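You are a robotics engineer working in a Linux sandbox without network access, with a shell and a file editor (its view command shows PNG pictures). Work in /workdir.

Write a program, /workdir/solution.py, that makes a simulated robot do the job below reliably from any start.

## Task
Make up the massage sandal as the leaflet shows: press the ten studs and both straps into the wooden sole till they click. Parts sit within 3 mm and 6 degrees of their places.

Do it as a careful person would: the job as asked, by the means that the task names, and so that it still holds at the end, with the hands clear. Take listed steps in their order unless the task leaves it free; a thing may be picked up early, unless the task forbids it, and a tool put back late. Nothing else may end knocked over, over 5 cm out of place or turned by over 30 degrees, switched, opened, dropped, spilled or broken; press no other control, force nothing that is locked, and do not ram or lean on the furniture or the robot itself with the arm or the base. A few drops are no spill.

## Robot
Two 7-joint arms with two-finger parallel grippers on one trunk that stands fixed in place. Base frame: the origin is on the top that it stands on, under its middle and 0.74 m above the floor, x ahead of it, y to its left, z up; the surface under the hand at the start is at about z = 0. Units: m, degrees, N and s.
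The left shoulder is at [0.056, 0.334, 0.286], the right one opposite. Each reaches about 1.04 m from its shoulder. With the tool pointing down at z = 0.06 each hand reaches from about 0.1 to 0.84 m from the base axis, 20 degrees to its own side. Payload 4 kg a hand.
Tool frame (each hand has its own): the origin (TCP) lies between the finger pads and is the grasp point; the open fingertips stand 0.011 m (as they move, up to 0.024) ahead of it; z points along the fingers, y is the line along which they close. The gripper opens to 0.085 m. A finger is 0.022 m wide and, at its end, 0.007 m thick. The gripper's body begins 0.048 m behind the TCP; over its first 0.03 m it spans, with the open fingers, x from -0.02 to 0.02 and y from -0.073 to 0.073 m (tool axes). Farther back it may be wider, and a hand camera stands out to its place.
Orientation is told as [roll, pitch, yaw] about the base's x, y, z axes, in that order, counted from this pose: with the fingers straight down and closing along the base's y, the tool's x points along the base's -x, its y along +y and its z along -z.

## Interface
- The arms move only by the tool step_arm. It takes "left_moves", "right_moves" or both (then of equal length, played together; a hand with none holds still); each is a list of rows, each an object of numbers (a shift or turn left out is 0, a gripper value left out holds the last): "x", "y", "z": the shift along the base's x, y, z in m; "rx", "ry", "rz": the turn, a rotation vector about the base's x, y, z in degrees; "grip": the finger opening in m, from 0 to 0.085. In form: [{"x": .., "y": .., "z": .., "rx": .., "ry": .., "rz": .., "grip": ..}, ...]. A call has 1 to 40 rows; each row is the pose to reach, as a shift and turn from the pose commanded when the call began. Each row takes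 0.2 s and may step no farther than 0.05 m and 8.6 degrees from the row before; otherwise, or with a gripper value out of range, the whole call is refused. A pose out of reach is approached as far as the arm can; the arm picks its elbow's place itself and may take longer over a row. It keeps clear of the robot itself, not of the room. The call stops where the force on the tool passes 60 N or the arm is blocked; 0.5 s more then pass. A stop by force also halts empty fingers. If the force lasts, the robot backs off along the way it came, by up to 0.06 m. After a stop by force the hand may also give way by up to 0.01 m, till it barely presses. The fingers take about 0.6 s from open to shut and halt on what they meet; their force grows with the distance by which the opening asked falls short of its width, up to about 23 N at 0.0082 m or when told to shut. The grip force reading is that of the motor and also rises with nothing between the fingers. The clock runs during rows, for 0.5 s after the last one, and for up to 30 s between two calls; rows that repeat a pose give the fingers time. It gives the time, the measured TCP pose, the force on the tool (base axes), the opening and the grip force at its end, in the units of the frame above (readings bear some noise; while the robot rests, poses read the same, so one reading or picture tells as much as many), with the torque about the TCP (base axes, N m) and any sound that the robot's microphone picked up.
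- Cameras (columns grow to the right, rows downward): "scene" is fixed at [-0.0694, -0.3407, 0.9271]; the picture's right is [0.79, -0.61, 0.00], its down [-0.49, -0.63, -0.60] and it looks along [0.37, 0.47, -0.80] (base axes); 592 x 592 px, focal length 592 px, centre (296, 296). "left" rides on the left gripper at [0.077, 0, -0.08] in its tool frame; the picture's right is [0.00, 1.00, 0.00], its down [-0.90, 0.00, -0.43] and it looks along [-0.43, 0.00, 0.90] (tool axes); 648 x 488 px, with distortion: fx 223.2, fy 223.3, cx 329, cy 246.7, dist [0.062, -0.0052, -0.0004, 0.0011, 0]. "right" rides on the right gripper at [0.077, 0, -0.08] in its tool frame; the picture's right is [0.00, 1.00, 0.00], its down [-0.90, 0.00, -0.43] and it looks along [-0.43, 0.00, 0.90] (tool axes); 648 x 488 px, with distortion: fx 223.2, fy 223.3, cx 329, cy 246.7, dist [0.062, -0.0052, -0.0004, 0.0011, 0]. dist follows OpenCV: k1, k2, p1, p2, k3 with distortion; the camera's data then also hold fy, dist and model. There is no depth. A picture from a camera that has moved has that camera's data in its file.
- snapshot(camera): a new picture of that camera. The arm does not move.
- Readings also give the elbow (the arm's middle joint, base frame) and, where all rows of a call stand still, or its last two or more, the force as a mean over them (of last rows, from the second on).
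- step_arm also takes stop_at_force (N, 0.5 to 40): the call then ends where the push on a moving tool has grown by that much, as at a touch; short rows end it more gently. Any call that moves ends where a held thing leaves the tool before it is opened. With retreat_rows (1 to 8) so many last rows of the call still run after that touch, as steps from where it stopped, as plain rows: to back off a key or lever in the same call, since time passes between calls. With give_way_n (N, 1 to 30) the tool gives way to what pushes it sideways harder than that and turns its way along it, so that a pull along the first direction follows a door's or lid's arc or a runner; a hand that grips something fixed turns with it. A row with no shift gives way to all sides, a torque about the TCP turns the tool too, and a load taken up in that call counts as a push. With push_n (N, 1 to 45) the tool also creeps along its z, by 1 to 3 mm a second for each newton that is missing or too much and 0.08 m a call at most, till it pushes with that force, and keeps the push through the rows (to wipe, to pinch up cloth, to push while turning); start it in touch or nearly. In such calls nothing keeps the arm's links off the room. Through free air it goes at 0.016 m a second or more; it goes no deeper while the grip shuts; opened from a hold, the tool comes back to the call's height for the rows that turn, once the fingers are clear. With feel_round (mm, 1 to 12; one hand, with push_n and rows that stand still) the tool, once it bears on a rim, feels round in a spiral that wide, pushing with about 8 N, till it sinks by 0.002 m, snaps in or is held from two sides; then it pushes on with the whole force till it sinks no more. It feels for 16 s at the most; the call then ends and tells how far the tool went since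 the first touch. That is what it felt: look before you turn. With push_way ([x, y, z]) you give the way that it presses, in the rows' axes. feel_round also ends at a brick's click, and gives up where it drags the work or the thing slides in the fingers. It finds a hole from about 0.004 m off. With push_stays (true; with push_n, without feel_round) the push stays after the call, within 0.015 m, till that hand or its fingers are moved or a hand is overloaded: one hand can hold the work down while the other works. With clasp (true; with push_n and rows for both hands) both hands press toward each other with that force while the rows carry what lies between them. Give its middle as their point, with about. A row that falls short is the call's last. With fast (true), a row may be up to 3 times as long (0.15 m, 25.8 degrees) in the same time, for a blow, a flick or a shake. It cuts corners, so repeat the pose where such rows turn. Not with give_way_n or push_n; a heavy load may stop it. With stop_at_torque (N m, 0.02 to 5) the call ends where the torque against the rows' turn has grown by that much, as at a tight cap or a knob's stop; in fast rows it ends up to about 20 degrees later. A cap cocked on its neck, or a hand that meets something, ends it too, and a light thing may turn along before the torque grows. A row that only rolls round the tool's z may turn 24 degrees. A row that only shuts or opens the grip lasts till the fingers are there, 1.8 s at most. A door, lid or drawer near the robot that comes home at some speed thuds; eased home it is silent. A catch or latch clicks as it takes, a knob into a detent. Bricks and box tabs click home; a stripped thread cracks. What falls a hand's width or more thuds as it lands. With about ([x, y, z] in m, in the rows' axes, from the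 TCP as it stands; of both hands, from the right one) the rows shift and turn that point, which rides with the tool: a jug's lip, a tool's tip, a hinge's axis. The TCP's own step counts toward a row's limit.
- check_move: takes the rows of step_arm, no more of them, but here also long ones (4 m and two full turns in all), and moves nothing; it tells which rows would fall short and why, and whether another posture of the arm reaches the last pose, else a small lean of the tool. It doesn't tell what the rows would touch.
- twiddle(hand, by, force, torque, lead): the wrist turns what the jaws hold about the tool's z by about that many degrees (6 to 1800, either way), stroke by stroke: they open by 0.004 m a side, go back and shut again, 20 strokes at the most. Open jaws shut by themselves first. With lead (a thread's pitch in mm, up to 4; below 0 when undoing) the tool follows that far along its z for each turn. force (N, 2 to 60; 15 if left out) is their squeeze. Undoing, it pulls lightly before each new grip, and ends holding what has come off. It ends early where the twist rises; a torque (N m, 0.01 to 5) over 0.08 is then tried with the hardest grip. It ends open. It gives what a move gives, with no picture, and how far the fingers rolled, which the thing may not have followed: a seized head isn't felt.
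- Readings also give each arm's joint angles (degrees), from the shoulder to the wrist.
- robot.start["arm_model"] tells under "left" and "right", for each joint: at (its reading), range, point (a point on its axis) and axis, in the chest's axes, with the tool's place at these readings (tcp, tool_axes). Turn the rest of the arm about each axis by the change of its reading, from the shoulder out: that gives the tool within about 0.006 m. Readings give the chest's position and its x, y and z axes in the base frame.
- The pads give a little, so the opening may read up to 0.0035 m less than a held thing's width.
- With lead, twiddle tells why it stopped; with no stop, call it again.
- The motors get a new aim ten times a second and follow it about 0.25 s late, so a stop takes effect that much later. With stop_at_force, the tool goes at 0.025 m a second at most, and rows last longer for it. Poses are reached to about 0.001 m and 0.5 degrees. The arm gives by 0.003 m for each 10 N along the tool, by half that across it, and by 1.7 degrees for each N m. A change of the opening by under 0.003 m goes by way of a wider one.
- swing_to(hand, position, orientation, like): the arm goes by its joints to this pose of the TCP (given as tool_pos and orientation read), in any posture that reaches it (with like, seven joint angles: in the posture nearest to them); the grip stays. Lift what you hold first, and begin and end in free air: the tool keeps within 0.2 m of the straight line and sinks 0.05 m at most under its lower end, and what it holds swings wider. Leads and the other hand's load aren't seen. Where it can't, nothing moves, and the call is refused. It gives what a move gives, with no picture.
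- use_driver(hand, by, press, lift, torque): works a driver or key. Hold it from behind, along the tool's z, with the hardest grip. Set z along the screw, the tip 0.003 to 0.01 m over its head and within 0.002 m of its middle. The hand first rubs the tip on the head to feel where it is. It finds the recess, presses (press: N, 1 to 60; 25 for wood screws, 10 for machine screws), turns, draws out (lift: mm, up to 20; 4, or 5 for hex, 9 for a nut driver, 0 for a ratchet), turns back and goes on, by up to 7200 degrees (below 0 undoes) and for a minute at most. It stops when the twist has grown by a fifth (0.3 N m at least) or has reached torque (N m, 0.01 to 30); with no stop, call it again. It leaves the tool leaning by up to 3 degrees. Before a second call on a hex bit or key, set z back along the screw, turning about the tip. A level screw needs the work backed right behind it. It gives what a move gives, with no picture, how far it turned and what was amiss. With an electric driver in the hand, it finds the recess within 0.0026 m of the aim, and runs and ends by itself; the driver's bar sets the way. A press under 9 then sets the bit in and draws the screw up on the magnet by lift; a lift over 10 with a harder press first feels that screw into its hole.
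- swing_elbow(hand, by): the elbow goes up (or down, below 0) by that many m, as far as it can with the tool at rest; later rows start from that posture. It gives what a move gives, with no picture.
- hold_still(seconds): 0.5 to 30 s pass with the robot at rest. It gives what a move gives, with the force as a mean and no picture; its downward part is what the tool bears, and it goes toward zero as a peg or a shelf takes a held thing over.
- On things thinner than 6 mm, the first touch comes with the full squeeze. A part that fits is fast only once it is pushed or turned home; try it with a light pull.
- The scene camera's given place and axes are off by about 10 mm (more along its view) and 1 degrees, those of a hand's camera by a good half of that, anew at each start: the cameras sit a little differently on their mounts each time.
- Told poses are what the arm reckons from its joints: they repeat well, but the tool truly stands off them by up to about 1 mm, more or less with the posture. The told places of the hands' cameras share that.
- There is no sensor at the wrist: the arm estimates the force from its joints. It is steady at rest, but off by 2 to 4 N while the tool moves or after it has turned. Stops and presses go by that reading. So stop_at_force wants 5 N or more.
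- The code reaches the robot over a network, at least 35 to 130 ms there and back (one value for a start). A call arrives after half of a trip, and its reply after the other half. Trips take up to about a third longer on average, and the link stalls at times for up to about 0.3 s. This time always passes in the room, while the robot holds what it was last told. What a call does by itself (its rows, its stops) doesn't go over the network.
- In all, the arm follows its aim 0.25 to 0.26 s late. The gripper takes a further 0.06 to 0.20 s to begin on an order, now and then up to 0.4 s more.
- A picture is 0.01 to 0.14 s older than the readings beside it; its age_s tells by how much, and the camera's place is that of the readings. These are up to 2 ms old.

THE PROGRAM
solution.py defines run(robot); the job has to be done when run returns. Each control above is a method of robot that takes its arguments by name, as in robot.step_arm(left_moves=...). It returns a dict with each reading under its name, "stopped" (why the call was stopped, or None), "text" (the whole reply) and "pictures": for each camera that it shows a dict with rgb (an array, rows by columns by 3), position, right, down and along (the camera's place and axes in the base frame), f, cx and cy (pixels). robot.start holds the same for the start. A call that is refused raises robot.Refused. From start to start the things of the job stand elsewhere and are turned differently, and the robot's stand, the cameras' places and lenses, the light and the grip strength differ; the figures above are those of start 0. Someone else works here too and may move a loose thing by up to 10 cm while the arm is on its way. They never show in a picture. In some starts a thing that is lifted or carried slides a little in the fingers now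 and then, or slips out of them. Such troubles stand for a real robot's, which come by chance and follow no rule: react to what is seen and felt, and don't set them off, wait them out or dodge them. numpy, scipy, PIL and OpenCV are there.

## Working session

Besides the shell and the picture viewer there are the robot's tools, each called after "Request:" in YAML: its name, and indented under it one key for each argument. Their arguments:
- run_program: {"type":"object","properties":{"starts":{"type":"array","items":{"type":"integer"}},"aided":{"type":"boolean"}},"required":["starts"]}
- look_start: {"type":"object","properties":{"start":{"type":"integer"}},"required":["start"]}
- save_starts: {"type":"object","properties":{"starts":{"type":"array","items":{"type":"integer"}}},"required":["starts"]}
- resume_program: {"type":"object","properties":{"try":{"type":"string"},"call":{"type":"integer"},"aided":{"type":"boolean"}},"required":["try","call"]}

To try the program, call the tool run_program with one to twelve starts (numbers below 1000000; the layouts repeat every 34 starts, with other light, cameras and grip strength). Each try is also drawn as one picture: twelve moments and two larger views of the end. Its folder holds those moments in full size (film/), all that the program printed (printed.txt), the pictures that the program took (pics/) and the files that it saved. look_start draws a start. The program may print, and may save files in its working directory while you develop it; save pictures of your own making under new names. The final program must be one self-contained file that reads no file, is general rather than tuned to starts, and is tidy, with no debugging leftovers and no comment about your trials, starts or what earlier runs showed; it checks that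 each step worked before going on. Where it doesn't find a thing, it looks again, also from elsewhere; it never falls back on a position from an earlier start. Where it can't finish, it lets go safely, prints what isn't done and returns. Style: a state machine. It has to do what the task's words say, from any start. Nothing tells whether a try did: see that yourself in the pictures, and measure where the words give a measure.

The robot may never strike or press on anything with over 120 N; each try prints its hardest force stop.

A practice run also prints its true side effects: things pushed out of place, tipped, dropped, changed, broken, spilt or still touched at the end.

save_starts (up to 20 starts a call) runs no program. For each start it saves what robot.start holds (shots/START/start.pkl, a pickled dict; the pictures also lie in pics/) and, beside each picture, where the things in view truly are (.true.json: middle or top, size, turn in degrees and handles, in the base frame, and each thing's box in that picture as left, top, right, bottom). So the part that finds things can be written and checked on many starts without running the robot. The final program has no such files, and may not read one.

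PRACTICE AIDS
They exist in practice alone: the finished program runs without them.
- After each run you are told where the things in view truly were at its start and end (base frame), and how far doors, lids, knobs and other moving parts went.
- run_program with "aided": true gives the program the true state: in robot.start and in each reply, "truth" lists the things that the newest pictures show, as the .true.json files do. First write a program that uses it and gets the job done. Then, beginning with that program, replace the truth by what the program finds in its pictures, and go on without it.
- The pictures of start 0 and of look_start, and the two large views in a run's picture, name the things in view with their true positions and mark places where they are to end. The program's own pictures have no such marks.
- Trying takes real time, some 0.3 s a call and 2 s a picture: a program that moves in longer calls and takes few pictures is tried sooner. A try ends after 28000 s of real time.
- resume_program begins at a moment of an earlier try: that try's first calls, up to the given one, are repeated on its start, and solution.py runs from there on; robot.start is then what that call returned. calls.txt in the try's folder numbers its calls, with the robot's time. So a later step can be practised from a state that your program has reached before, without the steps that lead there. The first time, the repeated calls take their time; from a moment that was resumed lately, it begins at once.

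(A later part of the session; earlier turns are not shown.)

Request:
run_program:
  starts: [130,131,132,133,134,135,137,139,141,142,143,170]

```text
start 130: the program ran to its end; ended at 883 s after 396 calls; force stops 0; side effects: none; picture: runs/039_start130/film.png
truly, at the start (base frame, m): wooden sole middle [0.324, 0.178, 0.014], turned -90.0 degrees; red massage stud middle [0.23, -0.199, 0.012], turned 83.0 degrees; blue massage stud middle [0.218, 0.066, 0.012], turned -55.0 degrees; blue massage stud middle [0.305, 0.009, 0.012], turned 94.0 degrees; yellow massage stud middle [0.405, 0.144, 0.014], turned -147.0 degrees; yellow massage stud middle [0.222, 0.227, 0.014], turned 151.0 degrees; red massage stud middle [0.445, 0.203, 0.012], turned -153.0 degrees; red massage stud middle [0.223, 0.289, 0.012], turned 31.0 degrees; blue massage stud middle [0.435, -0.152, 0.008], turned -83.0 degrees; yellow massage stud middle [0.182, 0.028, 0.014], turned -161.0 degrees; blue massage stud middle [0.157, 0.451, 0.012], turned -79.0 degrees; brown instep strap middle [0.245, 0.619, 0.035], turned -89.0 degrees; black toe strap middle [0.44, 0.019, 0.028], turned 178.0 degrees; sandal leaflet middle [0.597, 0.227, 0.133], turned -82.0 degrees; sandal parts board middle [0.329, 0.466, 0.009], turned -85.0 degrees; sandal parts board middle [0.323, -0.095, 0.009], turned -90.0 degrees
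truly, at the end (base frame, m): wooden sole middle [0.323, 0.178, 0.014], turned -90.0 degrees; red massage stud middle [0.301, 0.14, 0.03], turned 3.0 degrees; blue massage stud middle [0.305, 0.25, 0.03], turned -18.0 degrees; blue massage stud middle [0.324, 0.109, 0.03], turned 101.0 degrees; yellow massage stud middle [0.343, 0.071, 0.032], turned -112.0 degrees; yellow massage stud middle [0.318, 0.218, 0.032], turned 1.0 degrees; red massage stud middle [0.343, 0.14, 0.03], turned -90.0 degrees; red massage stud middle [0.322, 0.284, 0.03], turned -156.0 degrees; blue massage stud middle [0.309, 0.076, 0.03], turned -143.0 degrees; yellow massage stud middle [0.318, 0.178, 0.032], turned -132.0 degrees; blue massage stud middle [0.339, 0.25, 0.03], turned 133.0 degrees; brown instep strap middle [0.318, 0.178, 0.053], turned -89.0 degrees; black toe strap middle [0.324, 0.109, 0.046], turned 91.0 degrees; cream tray middle [0.183, 0.935, 0.018], turned -90.0 degrees; sandal parts board middle [0.329, 0.466, 0.009], turned -85.0 degrees
504 APPROACH: the blue part is no longer where it was
883 The sandal is made up.
rss 250 MB cpu 104

start 131: the program ran to its end; ended at 1061 s after 501 calls; force stops 0; side effects: none; picture: runs/039_start131/film.png
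truly, at the start (base frame, m): wooden sole middle [0.301, 0.177, 0.014], turned -89.0 degrees; red massage stud middle [0.177, 0.059, 0.012], turned -109.0 degrees; blue massage stud middle [0.38, 0.347, 0.012], turned -125.0 degrees; blue massage stud middle [0.202, 0.247, 0.012], turned -43.0 degrees; yellow massage stud middle [0.426, 0.307, 0.014], turned 41.0 degrees; yellow massage stud middle [0.431, 0.223, 0.014], turned -64.0 degrees; red massage stud middle [0.28, 0.614, 0.012], turned 113.0 degrees; red massage stud middle [0.136, 0.372, 0.012], turned -109.0 degrees; blue massage stud middle [0.426, -0.02, 0.008], turned -85.0 degrees; yellow massage stud middle [0.497, -0.061, 0.014], turned -6.0 degrees; blue massage stud middle [0.4, 0.074, 0.012], turned 79.0 degrees; brown instep strap middle [0.47, 0.53, 0.035], turned -168.0 degrees; black toe strap middle [0.333, -0.176, 0.035], turned -51.0 degrees; sandal parts board middle [0.323, 0.455, 0.009], turned -90.0 degrees; sandal parts board middle [0.319, -0.092, 0.009], turned -86.0 degrees; sandal leaflet middle [0.588, 0.225, 0.133], turned -95.0 degrees
truly, at the end (base frame, m): wooden sole middle [0.307, 0.179, 0.014], turned -92.0 degrees; red massage stud middle [0.309, 0.285, 0.03], turned -75.0 degrees; blue massage stud middle [0.291, 0.251, 0.03], turned 162.0 degrees; blue massage stud middle [0.325, 0.25, 0.03], turned -103.0 degrees; yellow massage stud middle [0.303, 0.219, 0.032], turned -66.0 degrees; yellow massage stud middle [0.302, 0.179, 0.032], turned -33.0 degrees; red massage stud middle [0.283, 0.141, 0.03], turned 133.0 degrees; red massage stud middle [0.325, 0.14, 0.03], turned -105.0 degrees; blue massage stud middle [0.289, 0.077, 0.03], turned -89.0 degrees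; yellow massage stud middle [0.323, 0.071, 0.032], turned -129.0 degrees; blue massage stud middle [0.305, 0.11, 0.03], turned -38.0 degrees; brown instep strap middle [0.302, 0.179, 0.053], turned 88.0 degrees; black toe strap middle [0.305, 0.11, 0.046], turned -92.0 degrees; cream tray middle [0.183, 0.935, 0.018], turned -90.0 degrees; sandal parts board middle [0.323, 0.455, 0.009], turned -90.0 degrees
157 PICK: the red part is not in the fingers as it should be
358 INSPECT: the red part is not where it was seen
1061 The sandal is made up.
rss 244 MB cpu 119

start 132: the program ran to its end; ended at 923 s after 424 calls; force stops 0; side effects: none; picture: runs/039_start132/film.png
truly, at the start (base frame, m): wooden sole middle [0.281, 0.193, 0.014], turned -109.0 degrees; red massage stud middle [0.427, 0.025, 0.012], turned 90.0 degrees; blue massage stud middle [0.423, 0.224, 0.012], turned 136.0 degrees; blue massage stud middle [0.373, 0.004, 0.02], turned 170.0 degrees; yellow massage stud middle [0.194, 0.456, 0.014], turned 162.0 degrees; yellow massage stud middle [0.095, -0.005, 0.014], turned -72.0 degrees; red massage stud middle [0.417, 0.457, 0.02], turned 64.0 degrees; red massage stud middle [0.194, 0.392, 0.012], turned -9.0 degrees; blue massage stud middle [0.442, 0.076, 0.012], turned -82.0 degrees; yellow massage stud middle [0.43, 0.134, 0.014], turned 61.0 degrees; brown instep strap middle [0.318, 0.594, 0.035], turned -93.0 degrees; black toe strap middle [0.205, -0.157, 0.028], turned 180.0 degrees; sandal parts board middle [0.323, 0.455, 0.009], turned -90.0 degrees; sandal parts board middle [0.323, -0.095, 0.009], turned -90.0 degrees; sandal leaflet middle [0.603, 0.147, 0.133], turned -99.0 degrees; upturned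 shoe middle [0.478, -0.33, 0.08], turned -90.0 degrees
truly, at the end (base frame, m): wooden sole middle [0.28, 0.192, 0.014], turned -109.0 degrees; red massage stud middle [0.247, 0.163, 0.03], turned 142.0 degrees; blue massage stud middle [0.286, 0.266, 0.03], turned -177.0 degrees; blue massage stud middle [0.259, 0.126, 0.03], turned 119.0 degrees; yellow massage stud middle [0.275, 0.193, 0.032], turned 85.0 degrees; red massage stud middle [0.313, 0.292, 0.03], turned -4.0 degrees; red massage stud middle [0.287, 0.149, 0.03], turned 121.0 degrees; blue massage stud middle [0.234, 0.1, 0.03], turned 30.0 degrees; yellow massage stud middle [0.264, 0.084, 0.032], turned 64.0 degrees; blue massage stud middle [0.318, 0.255, 0.03], turned -23.0 degrees; brown instep strap middle [0.275, 0.193, 0.053], turned 71.0 degrees; black toe strap middle [0.259, 0.126, 0.046], turned -109.0 degrees; cream tray middle [0.183, 0.935, 0.018], turned -90.0 degrees; sandal parts board middle [0.323, 0.455, 0.009], turned -90.0 degrees
305 INSPECT: the red part is not where it was seen
922 The sandal is made up.
rss 249 MB cpu 84

start 133: the program ran to its end; ended at 1172 s after 540 calls; force stops 0; side effects: none; picture: runs/039_start133/film.png
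truly, at the start (base frame, m): wooden sole middle [0.314, 0.157, 0.014], turned 103.0 degrees; red massage stud middle [0.196, 0.098, 0.012], turned -96.0 degrees; blue massage stud middle [0.164, 0.319, 0.012], turned -54.0 degrees; blue massage stud middle [0.447, -0.058, 0.012], turned 8.0 degrees; yellow massage stud middle [0.439, 0.217, 0.014], turned -122.0 degrees; red massage stud middle [0.479, 0.379, 0.012], turned -127.0 degrees; red massage stud middle [0.204, 0.324, 0.012], turned -104.0 degrees; blue massage stud middle [0.444, 0.004, 0.012], turned -7.0 degrees; yellow massage stud middle [0.486, -0.157, 0.014], turned -150.0 degrees; blue massage stud middle [0.438, 0.115, 0.012], turned -151.0 degrees; brown instep strap middle [0.159, 0.248, 0.035], turned 71.0 degrees; black toe strap middle [0.211, -0.057, 0.028], turned 124.0 degrees; sandal leaflet middle [0.611, 0.188, 0.133], turned -91.0 degrees; sandal parts board middle [0.323, -0.145, 0.009], turned -90.0 degrees; sandal parts board middle [0.325, 0.419, 0.009], turned -90.0 degrees; upturned shoe middle [0.478, -0.38, 0.08], turned -90.0 degrees
truly, at the end (base frame, m): wooden sole middle [0.316, 0.158, 0.014], turned 105.0 degrees; blue massage stud middle [0.319, 0.084, 0.03], turned -126.0 degrees; yellow massage stud middle [0.331, 0.12, 0.032], turned -48.0 degrees; yellow massage stud middle [0.321, 0.159, 0.032], turned -27.0 degrees; red massage stud middle [0.287, 0.189, 0.03], turned -177.0 degrees; red massage stud middle [0.344, 0.055, 0.03], turned -102.0 degrees; blue massage stud middle [0.297, 0.224, 0.03], turned -115.0 degrees; yellow massage stud middle [0.269, 0.256, 0.032], turned 34.0 degrees; blue massage stud middle [0.352, 0.093, 0.03], turned -97.0 degrees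; brown instep strap middle [0.321, 0.159, 0.053], turned 104.0 degrees; black toe strap middle [0.297, 0.224, 0.046], turned -75.0 degrees; cream tray middle [0.183, 0.885, 0.018], turned -90.0 degrees
612 INSPECT: the yellow part is not where it was seen
892 CARRY: a hole that should be filled is empty
1172 The sandal is made up.
rss 249 MB cpu 121

start 134: the program ran to its end; ended at 2033 s after 801 calls; force stops 0; side effects: none; picture: runs/039_start134/film.png
truly, at the start (base frame, m): wooden sole middle [0.249, 0.12, 0.014], turned -85.0 degrees; red massage stud middle [0.154, 0.037, 0.012], turned -78.0 degrees; blue massage stud middle [0.16, 0.333, 0.012], turned 150.0 degrees; blue massage stud middle [0.318, -0.232, 0.02], turned -13.0 degrees; yellow massage stud middle [0.395, 0.14, 0.014], turned -167.0 degrees; yellow massage stud middle [0.15, 0.133, 0.014], turned 147.0 degrees; red massage stud middle [0.155, 0.273, 0.012], turned -157.0 degrees; red massage stud middle [0.372, 0.262, 0.012], turned 63.0 degrees; blue massage stud middle [0.156, 0.173, 0.012], turned 21.0 degrees; yellow massage stud middle [0.374, 0.034, 0.014], turned -169.0 degrees; blue massage stud middle [0.387, 0.08, 0.012], turned -41.0 degrees; brown instep strap middle [0.353, 0.559, 0.035], turned 90.0 degrees; black toe strap middle [0.133, -0.111, 0.028], turned 30.0 degrees; sandal leaflet middle [0.552, 0.087, 0.133], turned -86.0 degrees; sandal parts board middle [0.286, 0.415, 0.009], turned -88.0 degrees; sandal parts board middle [0.277, -0.173, 0.009], turned -92.0 degrees
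truly, at the end (base frame, m): wooden sole middle [0.25, 0.12, 0.014], turned -86.0 degrees; blue massage stud middle [0.261, 0.193, 0.03], turned 89.0 degrees; blue massage stud middle [0.424, -0.243, 0.012], turned -153.0 degrees; yellow massage stud middle [0.395, 0.14, 0.014], turned -167.0 degrees; red massage stud middle [0.241, 0.226, 0.03], turned -146.0 degrees; red massage stud middle [0.273, 0.084, 0.03], turned 104.0 degrees; yellow massage stud middle [0.374, 0.034, 0.014], turned -169.0 degrees; blue massage stud middle [0.244, -0.125, 0.012], turned 10.0 degrees; brown instep strap middle [0.353, 0.559, 0.035], turned 90.0 degrees; black toe strap middle [0.128, -0.113, 0.028], turned 36.0 degrees; cream tray middle [0.133, 0.885, 0.018], turned -90.0 degrees
388 INSERT: something is in the way above the sole
588 INSERT: something is in the way above the sole
705 INSPECT: the red part is not where it was seen
766 CHOOSE: no loose red part is in sight
846 CHOOSE: no loose red part is in sight
916 CHOOSE: no loose red part is in sight
995 CHOOSE: no loose red part is in sight
1066 CHOOSE: no loose red part is in sight
1141 CHOOSE: no loose red part is in sight
1222 CHOOSE: no loose red part is in sight
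1298 CHOOSE: no loose red part is in sight
1369 CHOOSE: no loose red part is in sight
1446 CHOOSE: no loose red part is in sight
1518 CHOOSE: no loose red part is in sight
1602 CHOOSE: no loose red part is in sight
1684 CHOOSE: no loose red part is in sight
1763 CHOOSE: no loose red part is in sight
1844 CHOOSE: no loose red part is in sight
1924 CHOOSE: no loose red part is in sight
1998 CHOOSE: no loose red part is in sight
2033 Not done: these parts are not pressed in: red, blue, blue, yellow, yellow, yellow, black, brown.
rss 252 MB cpu 421

start 135: the program ran to its end; ended at 2432 s after 1078 calls; force stops 0; side effects: none; picture: runs/039_start135/film.png
truly, at the start (base frame, m): wooden sole middle [0.322, 0.184, 0.014], turned -96.0 degrees; red massage stud middle [0.211, 0.204, 0.012], turned 162.0 degrees; blue massage stud middle [0.183, 0.163, 0.012], turned -136.0 degrees; blue massage stud middle [0.226, 0.045, 0.012], turned -76.0 degrees; yellow massage stud middle [0.431, 0.296, 0.014], turned 95.0 degrees; yellow massage stud middle [0.447, 0.05, 0.014], turned -166.0 degrees; red massage stud middle [0.192, 0.522, 0.012], turned 147.0 degrees; red massage stud middle [0.157, 0.31, 0.012], turned 58.0 degrees; blue massage stud middle [0.195, -0.047, 0.012], turned -24.0 degrees; yellow massage stud middle [0.399, 0.057, 0.007], turned 0.0 degrees; blue massage stud middle [0.437, 0.356, 0.012], turned 63.0 degrees; brown instep strap middle [0.478, 0.461, 0.035], turned -113.0 degrees; black toe strap middle [0.437, -0.045, 0.028], turned 1.0 degrees; sandal parts board middle [0.323, 0.455, 0.009], turned -90.0 degrees; sandal parts board middle [0.323, -0.095, 0.009], turned -90.0 degrees; sandal leaflet middle [0.617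, 0.194, 0.133], turned -85.0 degrees
truly, at the end (base frame, m): wooden sole middle [0.322, 0.184, 0.014], turned -96.0 degrees; red massage stud middle [0.211, 0.204, 0.012], turned 162.0 degrees; blue massage stud middle [0.183, 0.163, 0.012], turned -136.0 degrees; blue massage stud middle [0.226, 0.045, 0.012], turned -76.0 degrees; yellow massage stud middle [0.431, 0.296, 0.014], turned 95.0 degrees; yellow massage stud middle [0.447, 0.05, 0.014], turned -166.0 degrees; red massage stud middle [0.192, 0.522, 0.012], turned 147.0 degrees; red massage stud middle [0.157, 0.31, 0.012], turned 58.0 degrees; blue massage stud middle [0.195, -0.047, 0.012], turned -24.0 degrees; yellow massage stud middle [0.399, 0.057, 0.007], turned 0.0 degrees; blue massage stud middle [0.437, 0.356, 0.012], turned 63.0 degrees; brown instep strap middle [0.478, 0.461, 0.035], turned -113.0 degrees; black toe strap middle [0.437, -0.045, 0.028], turned 1.0 degrees; upturned shoe middle [0.478, -0.33, 0.08], turned -90.0 degrees; sandal parts board middle [0.323, -0.095, 0.009], turned -90.0 degrees; cream tray middle [0.183, 0.935, 0.018], turned -90.0 degrees
163 CALIBRATE: the left camera could not be calibrated on the sole
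282 CALIBRATE: the left camera could not be calibrated on the sole
404 CALIBRATE: the left camera could not be calibrated on the sole
528 CALIBRATE: the left camera could not be calibrated on the sole
652 CALIBRATE: the left camera could not be calibrated on the sole
775 CALIBRATE: the left camera could not be calibrated on the sole
898 CALIBRATE: the left camera could not be calibrated on the sole
1019 CALIBRATE: the left camera could not be calibrated on the sole
1141 CALIBRATE: the left camera could not be calibrated on the sole
1262 CALIBRATE: the left camera could not be calibrated on the sole
1384 CALIBRATE: the left camera could not be calibrated on the sole
1507 CALIBRATE: the left camera could not be calibrated on the sole
1629 CALIBRATE: the left camera could not be calibrated on the sole
1751 CALIBRATE: the left camera could not be calibrated on the sole
1874 CALIBRATE: the left camera could not be calibrated on the sole
1998 CALIBRATE: the left camera could not be calibrated on the sole
2123 CALIBRATE: the left camera could not be calibrated on the sole
2249 CALIBRATE: the left camera could not be calibrated on the sole
2372 CALIBRATE: the left camera could not be calibrated on the sole
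DEV CUTOFF
2431 Not done: these parts are not pressed in: red, red, red, blue, blue, blue, blue, yellow, yellow, yellow, black
rss 206 MB cpu 118

start 137: the program ran to its end; ended at 637 s after 291 calls; force stops 0; side effects: none; picture: runs/039_start137/film.png
truly, at the start (base frame, m): wooden sole middle [0.314, 0.165, 0.014], turned -91.0 degrees; red massage stud middle [0.132, 0.229, 0.012], turned -142.0 degrees; blue massage stud middle [0.195, 0.086, 0.012], turned 21.0 degrees; blue massage stud middle [0.419, -0.061, 0.019], turned -73.0 degrees; yellow massage stud middle [0.2, 0.405, 0.014], turned 116.0 degrees; yellow massage stud middle [0.464, -0.1, 0.014], turned 23.0 degrees; red massage stud middle [0.458, 0.266, 0.012], turned -90.0 degrees; blue massage stud middle [0.396, 0.201, 0.012], turned 93.0 degrees; yellow massage stud middle [0.436, 0.21, 0.014], turned 58.0 degrees; blue massage stud middle [0.421, 0.285, 0.012], turned 18.0 degrees; brown instep strap middle [0.299, 0.627, 0.035], turned 167.0 degrees; black toe strap middle [0.323, -0.153, 0.036], turned -90.0 degrees; sandal leaflet middle [0.608, 0.25, 0.133], turned -87.0 degrees; sandal parts board middle [0.323, 0.455, 0.009], turned -90.0 degrees; sandal parts board middle [0.323, -0.095, 0.009], turned -90.0 degrees; upturned shoe middle [0.478, -0.33, 0.08], turned -90.0 degrees
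truly, at the end (base frame, m): wooden sole middle [0.313, 0.165, 0.014], turned -91.0 degrees; red massage stud middle [0.313, 0.271, 0.03], turned -110.0 degrees; blue massage stud middle [0.33, 0.237, 0.03], turned -178.0 degrees; blue massage stud middle [0.296, 0.238, 0.03], turned -39.0 degrees; yellow massage stud middle [0.331, 0.058, 0.032], turned 130.0 degrees; red massage stud middle [0.332, 0.127, 0.03], turned -12.0 degrees; red massage stud middle [0.29, 0.128, 0.03], turned -29.0 degrees; blue massage stud middle [0.313, 0.096, 0.03], turned -145.0 degrees; yellow massage stud middle [0.308, 0.165, 0.032], turned 109.0 degrees; blue massage stud middle [0.297, 0.064, 0.03], turned 56.0 degrees; brown instep strap middle [0.308, 0.165, 0.053], turned 89.0 degrees; black toe strap middle [0.313, 0.096, 0.046], turned -90.0 degrees; cream tray middle [0.183, 0.935, 0.018], turned -90.0 degrees; sandal parts board middle [0.323, 0.455, 0.009], turned -90.0 degrees
637 The sandal is made up.
rss 223 MB cpu 53

start 139: the program ran to its end; ended at 1243 s after 548 calls; force stops 0; side effects: none; picture: runs/039_start139/film.png
truly, at the start (base frame, m): wooden sole middle [0.268, 0.13, 0.014], turned -90.0 degrees; red massage stud middle [0.379, 0.091, 0.012], turned 122.0 degrees; blue massage stud middle [0.384, 0.151, 0.012], turned 6.0 degrees; blue massage stud middle [0.346, -0.276, 0.012], turned -26.0 degrees; yellow massage stud middle [0.226, 0.524, 0.014], turned 52.0 degrees; yellow massage stud middle [0.308, -0.245, 0.007], turned 176.0 degrees; red massage stud middle [0.406, 0.424, 0.012], turned 153.0 degrees; red massage stud middle [0.131, 0.092, 0.012], turned -127.0 degrees; blue massage stud middle [0.177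, 0.052, 0.012], turned -99.0 degrees; yellow massage stud middle [0.185, -0.268, 0.014], turned 110.0 degrees; blue massage stud middle [0.362, 0.261, 0.012], turned 158.0 degrees; brown instep strap middle [0.127, 0.197, 0.035], turned -86.0 degrees; black toe strap middle [0.275, -0.186, 0.036], turned -94.0 degrees; sandal leaflet middle [0.521, 0.138, 0.133], turned -94.0 degrees; upturned shoe middle [0.428, -0.38, 0.08], turned -90.0 degrees; sandal parts board middle [0.279, -0.128, 0.009], turned -94.0 degrees
truly, at the end (base frame, m): wooden sole middle [0.267, 0.13, 0.014], turned -89.0 degrees; red massage stud middle [0.287, 0.093, 0.03], turned 46.0 degrees; blue massage stud middle [0.248, 0.202, 0.03], turned -112.0 degrees; yellow massage stud middle [0.262, 0.17, 0.032], turned -152.0 degrees; yellow massage stud middle [0.288, 0.024, 0.032], turned -52.0 degrees; red massage stud middle [0.245, 0.092, 0.03], turned -127.0 degrees; red massage stud middle [0.265, 0.236, 0.03], turned -108.0 degrees; blue massage stud middle [0.282, 0.203, 0.03], turned 57.0 degrees; yellow massage stud middle [0.262, 0.13, 0.032], turned 3.0 degrees; blue massage stud middle [0.254, 0.028, 0.03], turned -124.0 degrees; brown instep strap middle [0.262, 0.13, 0.053], turned 91.0 degrees; black toe strap middle [0.269, 0.061, 0.046], turned 91.0 degrees
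206 APPROACH: the red part is no longer where it was
1012 PICK: the hand did not come away freely: stopped in row 5 (right hand): the held thing left the tool; the comm
1243 The sandal is made up.
rss 243 MB cpu 128

start 141: the program ran to its end; ended at 652 s after 305 calls; force stops 0; side effects: none; picture: runs/039_start141/film.png
truly, at the start (base frame, m): wooden sole middle [0.343, 0.174, 0.014], turned -115.0 degrees; red massage stud middle [0.24, -0.235, 0.012], turned 149.0 degrees; blue massage stud middle [0.203, 0.055, 0.012], turned -91.0 degrees; blue massage stud middle [0.209, -0.123, 0.012], turned -61.0 degrees; yellow massage stud middle [0.427, 0.469, 0.014], turned -69.0 degrees; yellow massage stud middle [0.137, 0.1, 0.014], turned 103.0 degrees; red massage stud middle [0.469, 0.562, 0.012], turned -67.0 degrees; red massage stud middle [0.456, 0.387, 0.012], turned -139.0 degrees; blue massage stud middle [0.204, -0.026, 0.012], turned 85.0 degrees; yellow massage stud middle [0.443, -0.211, 0.014], turned -8.0 degrees; blue massage stud middle [0.317, 0.602, 0.012], turned 120.0 degrees; brown instep strap middle [0.178, 0.398, 0.035], turned -36.0 degrees; black toe strap middle [0.461, -0.128, 0.031], turned 81.0 degrees; sandal leaflet middle [0.593, 0.182, 0.133], turned -91.0 degrees; sandal parts board middle [0.323, -0.095, 0.009], turned -90.0 degrees; upturned shoe middle [0.478, -0.33, 0.08], turned -90.0 degrees
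truly, at the end (base frame, m): wooden sole middle [0.342, 0.174, 0.014], turned -115.0 degrees; red massage stud middle [0.344, 0.131, 0.03], turned -113.0 degrees; blue massage stud middle [0.386, 0.233, 0.03], turned 179.0 degrees; blue massage stud middle [0.286, 0.087, 0.03], turned 145.0 degrees; yellow massage stud middle [0.337, 0.176, 0.032], turned -22.0 degrees; yellow massage stud middle [0.354, 0.212, 0.032], turned -10.0 degrees; red massage stud middle [0.306, 0.149, 0.03], turned -113.0 degrees; red massage stud middle [0.385, 0.271, 0.03], turned 113.0 degrees; yellow massage stud middle [0.315, 0.068, 0.032], turned -101.0 degrees; blue massage stud middle [0.355, 0.247, 0.03], turned 46.0 degrees; brown instep strap middle [0.337, 0.176, 0.053], turned -115.0 degrees; black toe strap middle [0.314, 0.111, 0.046], turned -115.0 degrees; sandal parts board middle [0.323, 0.455, 0.009], turned -90.0 degrees
651 The sandal is made up.
rss 214 MB cpu 49

start 142: the program ran to its end; ended at 798 s after 367 calls; force stops 0; side effects: none; picture: runs/039_start142/film.png
truly, at the start (base frame, m): wooden sole middle [0.335, 0.199, 0.014], turned -93.0 degrees; red massage stud middle [0.189, -0.079, 0.012], turned -102.0 degrees; blue massage stud middle [0.43, 0.319, 0.012], turned 77.0 degrees; blue massage stud middle [0.431, -0.021, 0.012], turned 149.0 degrees; yellow massage stud middle [0.181, 0.161, 0.014], turned -68.0 degrees; yellow massage stud middle [0.249, 0.231, 0.014], turned 115.0 degrees; red massage stud middle [0.206, 0.239, 0.012], turned 33.0 degrees; red massage stud middle [0.214, 0.61, 0.012], turned -93.0 degrees; blue massage stud middle [0.428, 0.067, 0.012], turned 115.0 degrees; yellow massage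 stud middle [0.25, 0.196, 0.014], turned -150.0 degrees; blue massage stud middle [0.429, 0.357, 0.012], turned -130.0 degrees; brown instep strap middle [0.384, 0.629, 0.035], turned -162.0 degrees; black toe strap middle [0.398, -0.195, 0.028], turned -78.0 degrees; sandal leaflet middle [0.593, 0.247, 0.133], turned -98.0 degrees; sandal parts board middle [0.323, -0.095, 0.009], turned -90.0 degrees; sandal parts board middle [0.323, 0.455, 0.009], turned -90.0 degrees
truly, at the end (base frame, m): wooden sole middle [0.333, 0.198, 0.014], turned -93.0 degrees; red massage stud middle [0.352, 0.16, 0.03], turned 7.0 degrees; blue massage stud middle [0.319, 0.271, 0.03], turned 86.0 degrees; blue massage stud middle [0.315, 0.097, 0.03], turned -176.0 degrees; yellow massage stud middle [0.33, 0.239, 0.032], turned -163.0 degrees; yellow massage stud middle [0.348, 0.091, 0.032], turned -129.0 degrees; red massage stud middle [0.337, 0.304, 0.03], turned -139.0 degrees; red massage stud middle [0.31, 0.162, 0.03], turned -156.0 degrees; blue massage stud middle [0.331, 0.13, 0.03], turned -109.0 degrees; yellow massage stud middle [0.328, 0.199, 0.032], turned 160.0 degrees; blue massage stud middle [0.353, 0.27, 0.03], turned -126.0 degrees; brown instep strap middle [0.328, 0.199, 0.053], turned 87.0 degrees; black toe strap middle [0.331, 0.13, 0.046], turned -92.0 degrees; sandal parts board middle [0.323, 0.455, 0.009], turned -90.0 degrees
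218 PICK: the red part is not in the fingers as it should be
797 The sandal is made up.
rss 242 MB cpu 72

start 143: the program ran to its end; ended at 608 s after 294 calls; force stops 0; side effects: none; picture: runs/039_start143/film.png
truly, at the start (base frame, m): wooden sole middle [0.363, 0.197, 0.014], turned -102.0 degrees; red massage stud middle [0.288, 0.018, 0.012], turned 2.0 degrees; blue massage stud middle [0.235, 0.32, 0.012], turned 120.0 degrees; blue massage stud middle [0.181, -0.087, 0.012], turned -26.0 degrees; yellow massage stud middle [0.166, 0.467, 0.014], turned -57.0 degrees; yellow massage stud middle [0.21, 0.042, 0.014], turned -103.0 degrees; red massage stud middle [0.221, 0.463, 0.012], turned -133.0 degrees; red massage stud middle [0.422, 0.548, 0.012], turned 8.0 degrees; blue massage stud middle [0.458, 0.011, 0.012], turned 107.0 degrees; yellow massage stud middle [0.285, -0.266, 0.014], turned 64.0 degrees; blue massage stud middle [0.251, 0.069, 0.012], turned 53.0 degrees; brown instep strap middle [0.169, 0.381, 0.035], turned 81.0 degrees; black toe strap middle [0.469, -0.167, 0.028], turned 29.0 degrees; sandal parts board middle [0.323, -0.095, 0.009], turned -90.0 degrees; upturned shoe middle [0.478, -0.33, 0.08], turned -90.0 degrees; sandal leaflet middle [0.601, 0.223, 0.133], turned -88.0 degrees
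truly, at the end (base frame, m): wooden sole middle [0.363, 0.197, 0.014], turned -102.0 degrees; red massage stud middle [0.333, 0.164, 0.03], turned 44.0 degrees; blue massage stud middle [0.394, 0.264, 0.03], turned 59.0 degrees; blue massage stud middle [0.349, 0.129, 0.03], turned -46.0 degrees; yellow massage stud middle [0.358, 0.198, 0.032], turned 171.0 degrees; yellow massage stud middle [0.36, 0.088, 0.032], turned 85.0 degrees; red massage stud middle [0.384, 0.301, 0.03], turned 124.0 degrees; red massage stud middle [0.375, 0.155, 0.03], turned 2.0 degrees; blue massage stud middle [0.328, 0.1, 0.03], turned 96.0 degrees; blue massage stud middle [0.36, 0.271, 0.03], turned 89.0 degrees; brown instep strap middle [0.358, 0.198, 0.053], turned 78.0 degrees; black toe strap middle [0.349, 0.129, 0.046], turned 78.0 degrees; cream tray middle [0.183, 0.935, 0.018], turned -90.0 degrees; sandal parts board middle [0.323, 0.455, 0.009], turned -90.0 degrees
608 The sandal is made up.
rss 222 MB cpu 50

start 170: the program ran to its end; ended at 1637 s after 719 calls; force stops 0; side effects: none; picture: runs/039_start170/film.png
truly, at the start (base frame, m): wooden sole middle [0.371, 0.142, 0.014], turned -105.0 degrees; red massage stud middle [0.127, 0.083, 0.012], turned -23.0 degrees; blue massage stud middle [0.21, 0.061, 0.012], turned 50.0 degrees; blue massage stud middle [0.211, -0.151, 0.012], turned 89.0 degrees; yellow massage stud middle [0.213, 0.099, 0.014], turned 4.0 degrees; yellow massage stud middle [0.197, -0.113, 0.014], turned 87.0 degrees; red massage stud middle [0.442, 0.551, 0.012], turned 123.0 degrees; red massage stud middle [0.207, 0.267, 0.012], turned 117.0 degrees; blue massage stud middle [0.313, -0.245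, 0.02], turned -169.0 degrees; yellow massage stud middle [0.438, -0.042, 0.014], turned 0.0 degrees; blue massage stud middle [0.224, 0.332, 0.012], turned -5.0 degrees; brown instep strap middle [0.196, 0.408, 0.035], turned 155.0 degrees; black toe strap middle [0.441, -0.202, 0.013], turned 178.0 degrees; sandal parts board middle [0.323, -0.145, 0.009], turned -90.0 degrees; sandal leaflet middle [0.595, 0.105, 0.133], turned -91.0 degrees; upturned shoe middle [0.478, -0.38, 0.08], turned -90.0 degrees
truly, at the end (base frame, m): wooden sole middle [0.37, 0.142, 0.014], turned -105.0 degrees; red massage stud middle [0.339, 0.111, 0.03], turned 22.0 degrees; blue massage stud middle [0.372, 0.216, 0.03], turned 138.0 degrees; yellow massage stud middle [0.366, 0.143, 0.032], turned -64.0 degrees; yellow massage stud middle [0.362, 0.033, 0.032], turned -124.0 degrees; red massage stud middle [0.38, 0.1, 0.03], turned -16.0 degrees; red massage stud middle [0.397, 0.245, 0.03], turned -78.0 degrees; blue massage stud middle [0.33, 0.047, 0.03], turned -166.0 degrees; yellow massage stud middle [0.376, 0.182, 0.032], turned 62.0 degrees; blue massage stud middle [0.405, 0.207, 0.03], turned -83.0 degrees; brown instep strap middle [0.366, 0.143, 0.053], turned 75.0 degrees; black toe strap middle [0.354, 0.075, 0.046], turned -105.0 degrees
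394 PICK: the blue part is not in the fingers as it should be
571 PICK: the hand did not come away freely: stopped in row 5 (left hand): the held thing left the tool; the comma
678 CARRY: the right arm did not get through: stopped in row 9 (right hand): the held thing left the tool; the com
865 APPROACH: the blue part is no longer where it was
975 APPROACH: the blue part is no longer where it was
1173 CARRY: the yellow part is not in the fingers as it should be
1636 The sandal is made up.
rss 250 MB cpu 207
```

```bash
cd /workdir; for d in runs/039_*; do echo -n "${d#runs/} $(grep -c 'heard: snap' $d/log.txt)/$(grep -c 'heard.*pop' $d/log.txt); "; done
```

```text
039_start130 12/0; 039_start131 12/0; 039_start132 12/0; 039_start133 12/0; 039_start134 6/2; 039_start135 0/0; 039_start137 12/0; 039_start139 12/0; 039_start141 12/0; 039_start142 12/0; 039_start143 12/0; 039_start170 12/0; 
```

```bash
cd /workdir; wc -l src/*; cat src/a_head* src/b_geom* src/c_shapes*
```

```text
   33 src/a_head.py
  145 src/b_geom.py
  143 src/c_shapes.py
  274 src/d_arm.py
  206 src/e_view.py
  314 src/f_find.py
  286 src/g_plan.py
  458 src/h_job.py
 1859 total
"""Makes up the massage sandal: ten studs and two straps are pressed into the wooden sole."""
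import re
import time
from collections import Counter, namedtuple
from contextlib import suppress
from enum import Enum, auto
from functools import cached_property, lru_cache, partial
from heapq import heappop, heappush
from itertools import chain, islice, product

import cv2
import numpy as np
from scipy import ndimage
from scipy.optimize import least_squares
from scipy.sparse.csgraph import dijkstra
from scipy.spatial import cKDTree
from scipy.spatial.transform import Rotation

MM = 0.001
UP = np.array([0.0, 0.0, 1.0])
FINGERS_DOWN = np.diag([-1.0, 1.0, -1.0])

SOLE_TOP = 28 * MM
LEAFLET_STEPS = [
    ("red", [(-106.3, -1.7)]), ("red", [(37.5, -21.5)]), ("red", [(37.3, 20.2)]),
    ("blue", [(-72.5, 15.6)]), ("blue", [(-72.2, -18.3)]), ("blue", [(68.3, 1.5)]), ("blue", [(101.3, -13.3)]),
    ("yellow", [(-40.4, -5.2)]), ("yellow", [(-0.5, -5.0)]), ("yellow", [(106.1, 20.7)]),
    ("black", [(68.6, -41.4), (68.1, 44.2)]), ("brown", [(-0.3, -40.8), (-0.7, 31.1)]),
]
HOLES = np.array([hole for _, holes in LEAFLET_STEPS for hole in holes]) * MM
HOLE_KINDS = np.array([kind for kind, holes in LEAFLET_STEPS for _ in holes])
HOLE_STEPS = np.array([step for step, (_, holes) in enumerate(LEAFLET_STEPS) for _ in holes])
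PART_COUNTS = Counter(kind for kind, _ in LEAFLET_STEPS)


# ------------------------------------------------------------------------------------ geometry

def turn_x(degrees):
    c, s = np.cos(np.radians(degrees)), np.sin(np.radians(degrees))
    return np.array([[1.0, 0, 0], [0, c, -s], [0, s, c]])


def turn_y(degrees):
    c, s = np.cos(np.radians(degrees)), np.sin(np.radians(degrees))
    return np.array([[c, 0, s], [0, 1.0, 0], [-s, 0, c]])


def turn_z(degrees):
    c, s = np.cos(np.radians(degrees)), np.sin(np.radians(degrees))
    return np.array([[c, -s, 0], [s, c, 0], [0, 0, 1.0]])


def wrap(degrees):
    return (degrees + 180) % 360 - 180


def heading(vector):
    return np.degrees(np.arctan2(vector[1], vector[0]))


def length(vectors):
    return np.sqrt(np.sum(np.square(vectors), axis=-1))


def angle_between(a, b):
    return np.degrees(np.arccos(np.clip(a @ b / length(a) / length(b), -1, 1)))


def facing(direction):
    """A turn that takes the z axis to the direction."""
    return turn_z(heading(direction)) @ turn_y(angle_between(direction, UP))


def at_height(points, z):
    points = np.reshape(points, (-1, 2))
    return np.c_[points, np.full(len(points), z)]


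def grid(*axes):
    return np.stack(np.meshgrid(*axes, indexing="ij"), -1).reshape(-1, len(axes)).astype(float)


def ramp(values, zero, one):
    return np.clip((values - zero) / (one - zero), 0, 1)


class Pose:
    """A frame: its origin p and its axes, the columns of R."""

    def __init__(self, p=(0, 0, 0), R=np.eye(3)):
        self.p, self.R = np.array(p, float), np.array(R, float)

    def __matmul__(self, other):
        return Pose(self.p + self.R @ other.p, self.R @ other.R)

    def inverse(self):
        return Pose(-self.R.T @ self.p, self.R.T)

    def apply(self, points):
        return np.asarray(points) @ self.R.T + self.p

    def local(self, points):
        return (np.asarray(points) - self.p) @ self.R

    def shifted(self, shift):
        return Pose(self.p + shift, self.R)

    def turned(self, degrees, about):
        """The pose after a turn, given as a rotation vector, about a point."""
        turn = Rotation.from_rotvec(degrees, degrees=True).as_matrix()
        return Pose(about + turn @ (self.p - about), turn @ self.R)

    def turn_to(self, other):
        """The rotation vector, in degrees about the base axes, that leads to the other pose."""
        return Rotation.from_matrix(other.R @ self.R.T).as_rotvec(degrees=True)

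    def line_to(self, other, step=45 * MM, turn=8.0):
        """Evenly spaced poses on the straight way to the other pose."""
        shift, rotation = other.p - self.p, self.turn_to(other)
        count = int(max(1, np.ceil(length(shift) / step), np.ceil(length(rotation) / turn)))
        return [self.turned(rotation * t, self.p).shifted(shift * t) for t in np.arange(1, count + 1) / count]


def flat_pose(x, y, yaw, z=0.0):
    return Pose((x, y, z), turn_z(yaw))


def pointing_down(position, yaw):
    return Pose(position, turn_z(yaw) @ FINGERS_DOWN)


class Solid:
    """A box whose edges along z may be rounded, as far as to make it a cylinder."""

    def __init__(self, pose, size, radius=0.0):
        self.pose, self.half, self.radius = pose, np.array(size, float) / 2, radius
        self.corners = pose.apply(grid([-1, 1], [-1, 1], [-1, 1]) * self.half)

    def placed(self, pose):
        return Solid(pose @ self.pose, 2 * self.half, self.radius)

    def grown(self, margin):
        return Solid(self.pose, 2 * (self.half + margin), self.radius)

    def distance(self, points):
        x, y, z = (np.abs(self.pose.local(points)) - self.half + [self.radius, self.radius, 0]).T
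        side = np.hypot(np.maximum(x, 0), np.maximum(y, 0)) + np.minimum(np.maximum(x, y), 0) - self.radius
        return np.hypot(np.maximum(side, 0), np.maximum(z, 0)) + np.minimum(np.maximum(side, z), 0)

    def blocks(self, eye, points):
        """Whether the lines of sight from the eye to the points pass through the box."""
        start = self.pose.local(eye)
        rays = self.pose.local(points) - start + 1e-12
        a, b = (-self.half - start) / rays, (self.half - start) / rays
        enter, leave = np.minimum(a, b).max(1), np.maximum(a, b).min(1)
        return (enter < leave) & (enter < 1) & (leave > 0)

    def surface(self, step):
        unit = grid(*(np.linspace(-1, 1, int(np.ceil(2 * half / step)) + 1) for half in self.half))
        points = unit[np.abs(unit).max(1) == 1] * self.half
        core = np.clip(points[:, :2], self.radius - self.half[:2], self.half[:2] - self.radius)
        outward = points[:, :2] - core
        points[:, :2] = core + outward * np.minimum(1, self.radius / (length(outward) + 1e-12))[:, None]
        return self.pose.apply(points)


def block(xs, ys, zs, radius=0):
    """A solid from its limits along the three axes, in millimetres."""
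    limits = np.array([xs, ys, zs]) * MM
    return Solid(Pose(limits.mean(1)), np.ptp(limits, axis=1), radius * MM)


def column(radius, zs):
    return block((-radius, radius), (-radius, radius), zs, radius)


def placed(solids, pose):
    return [solid.placed(pose) for solid in solids]


# ------------------------------------------------------------------------------------ shapes

PEG_LENGTH = 10 * MM
BOARD_TOP = 18 * MM
BOARD = block((-95, 95), (-90, 90), (0, 18), 8)
SOLE_SOLIDS = [block((-138, 20), (-42, 37), (0, 28), 39), block((-63, 111), (-50, 39), (0, 28), 44),
               block((-2, 127), (-45, 52), (0, 28), 48), block((50, 138), (-33, 49), (0, 28), 41)]
LEAFLET_FOOT = block((-210, 210), (-97, 97), (0, 4))
LEAFLET_FACE = Solid(Pose((0, -20 * MM, 133 * MM), turn_x(60)), np.array([420, 303, 4]) * MM)
LEAFLET_SOLIDS = [LEAFLET_FACE.grown(5 * MM), LEAFLET_FOOT, block((-210, 210), (-15, 97), (0, 130))]
SHOULDER_SOLIDS = [column(48, (0, 200)), column(80, (200, 340)), block((-65, 0), (-38, 38), (0, 100))]
MAST_SOLIDS = [column(53, (0, 80)), block((-90, 82), (-30, 40), (75, 105)), block((-200, 30), (-30, 35), (100, 900))]
UNSEEN_THINGS = [block((200, 800), (-500, 700), (0, 270)), block((660, 960), (-1200, 1400), (0, 1200))]
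UNSEEN_PARTS = block((0, 800), (-500, 800), (0, 80))


def tip_reach(gap):
    """How far the fingertips stand ahead of the tool's origin at this opening."""
    return np.interp(gap / MM, [0, 26, 45, 65, 85], [24, 23.5, 22, 18, 11]) * MM


@lru_cache(maxsize=None)
def hand_shape(gap_mm):
    """The solids of the fingers, and points on the whole hand with the room that each is to be given."""
    inner, tip = gap_mm / 2, tip_reach(gap_mm * MM) / MM
    pads, links = [], []
    for side in (-1, 1):
        pads.append(block((-11, 11), (side * inner, side * (inner + 7.5)), (tip - 38, tip)))
        pads.append(block((-9, 9), (side * (inner + 7.5), side * (inner + 13.5)), (tip - 38, tip - 6)))
        links.append(block((-14, 14), (side * inner, side * (inner + 31)), (tip - 55, tip - 38)))
    knuckle, widest = min(inner + 42, 74), 66 + inner / 5
    links += [block((-20, 20), (-knuckle, knuckle), (-50, tip - 55)), block((-20, 20), (-widest, widest), (-100, -50))]
    rest = [column(40, (-150, -100)), block((-55, -28), (-20, 20), (-120, -83)),
            block((38, 102), (-17, 17), (-122, -80)), block((35, 83), (-48, 48), (-172, -137))]
    fine = np.vstack([solid.surface(7.6 * MM) for solid in pads])
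    coarse = np.vstack([solid.surface(14 * MM) for solid in links] + [solid.surface(18 * MM) for solid in rest])
    return pads + links, np.vstack([fine, coarse]), np.r_[np.zeros(len(fine)), np.full(len(coarse), 3 * MM)]


# A part's frame has its origin between the ends of its pegs and its z along them, toward the head or arch.
# "hulls" are the convex pieces of what is seen of it, "rests" the turns in which it can stay on a flat top.
Shape = namedtuple("Shape", "is_stud width height span hulls solids rests")


def ring_points(profile, x=0.0):
    return np.array([turn_z(a) @ [radius, 0, z] + [x, 0, 0] for radius, z in profile for a in range(0, 360, 30)]) * MM


def stud_shape(radius, shoulder, height, tilts):
    dome = [(radius * np.cos(a), shoulder + (height - shoulder) * np.sin(a)) for a in np.radians([0, 30, 55, 80])]
    hulls = [ring_points([(radius, 10)] + dome), ring_points([(2.8, 0), (3.75, 1.5), (3.75, 10)])]
    solids = [column(radius, (10, height)), column(3.75, (0, 10))]
    return Shape(True, 2 * radius * MM, height * MM, 0.0, hulls, solids, [turn_y(tilt) for tilt in tilts])


def strap_shape(width, height, span):
    arch = [np.array([span / 2 * np.cos(a), 0, 16 + (height - 18) * np.sin(a)]) * MM for a in np.linspace(0, np.pi, 9)]
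    solids = [Solid(Pose((a + b) / 2, turn_y(-heading((b - a)[::2]))), (length(b - a) + MM / 2, width * MM, 4 * MM))
              for a, b in zip(arch, arch[1:])]
    feet = (-span / 2, span / 2)
    solids += [block((x - 4.2, x + 4.2), (-width / 2, width / 2), (10, 15.5)) for x in feet]
    hulls = [solid.corners for solid in solids] + [ring_points([(2.5, 0), (2.75, 10)], x) for x in feet]
    solids += [block((x - 2.75, x + 2.75), (-2.75, 2.75), (0, 10), 2.75) for x in feet]
    return Shape(False, width * MM, height * MM, span * MM, hulls, solids, [np.eye(3), turn_x(90), turn_x(180)])


def propped_tilt(shape):
    """A strap that leans on a board slides till the edges of its feet touch the mat."""
    return heading([shape.width / 2 - 2 * MM, PEG_LENGTH])


SHAPES = {
    "red": stud_shape(10, 19.5, 24, (0, 55, 90, 180)),
    "blue": stud_shape(8, 20, 25, (0, 90, 180)),
    "yellow": stud_shape(7, 19, 27.5, (0, 90, 180)),
    "black": strap_shape(26, 55, 85.6),
    "brown": strap_shape(36, 70.5, 72),
}


class Part:
    """A stud or a strap at a pose."""

    def __init__(self, kind, pose):
        self.kind, self.pose, self.shape = kind, pose, SHAPES[kind]
        self.middle = pose.apply([0, 0, self.shape.height / 2])
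        self.tilt = angle_between(pose.R[:, 2], UP)

    @classmethod
    def resting(cls, kind, spot, turn, floor=0.0):
        """The part so turned, with its middle over the spot and its lowest point at the floor's height."""
        free = cls(kind, Pose(R=turn))
        return cls(kind, Pose(np.r_[spot[:2] - free.middle[:2], floor - free.floor], turn))

    @property
    def outline(self):
        return self.pose.apply(np.vstack(self.shape.hulls))

    @property
    def floor(self):
        return self.outline[:, 2].min()

    @property
    def solids(self):
        return placed(self.shape.solids, self.pose)


def seat_of(step, sole):
    """The pose of a step's part once it is pressed home."""
    holes = np.array(LEAFLET_STEPS[step][1]) * MM
    return sole @ flat_pose(*holes.mean(0), heading(holes[-1] - holes[0]), SOLE_TOP - PEG_LENGTH)


class Obstacles:
    """Solids on the bench, which answer how near a cloud of balls comes to each of them."""
    HORIZON = 45 * MM

    def __init__(self, solids):
        self.solids = solids
        self.lows = np.array([solid.corners.min(0) for solid in solids]) - self.HORIZON
        self.highs = np.array([solid.corners.max(0) for solid in solids]) + self.HORIZON

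    def gaps(self, points, radii):
        """The least distance to what lies wholly below the balls, and to what rises beside them."""
        lows, highs = points - radii[:, None], points + radii[:, None]
        lowest = lows[:, 2].min()
        gaps = np.array([lowest, np.inf])
        for i in np.flatnonzero(np.all((lows.min(0) < self.highs) & (highs.max(0) > self.lows), axis=1)):
            near, beside = lows[:, 2] < self.highs[i, 2], int(self.highs[i, 2] - self.HORIZON > lowest)
            gaps[beside] = min(gaps[beside], (self.solids[i].distance(points[near]) - radii[near]).min())
        return gaps

    def distance(self, points):
        return np.min([solid.distance(points) for solid in self.solids], axis=0)

    def hide(self, eye, points):
        hidden = np.zeros(len(points), bool)
        low, high = np.minimum(eye, points.min(0)), np.maximum(eye, points.max(0))
        for i in np.flatnonzero(np.all((low < self.highs) & (high > self.lows), axis=1)):
            hidden |= self.solids[i].blocks(eye, points)
        return hidden
```

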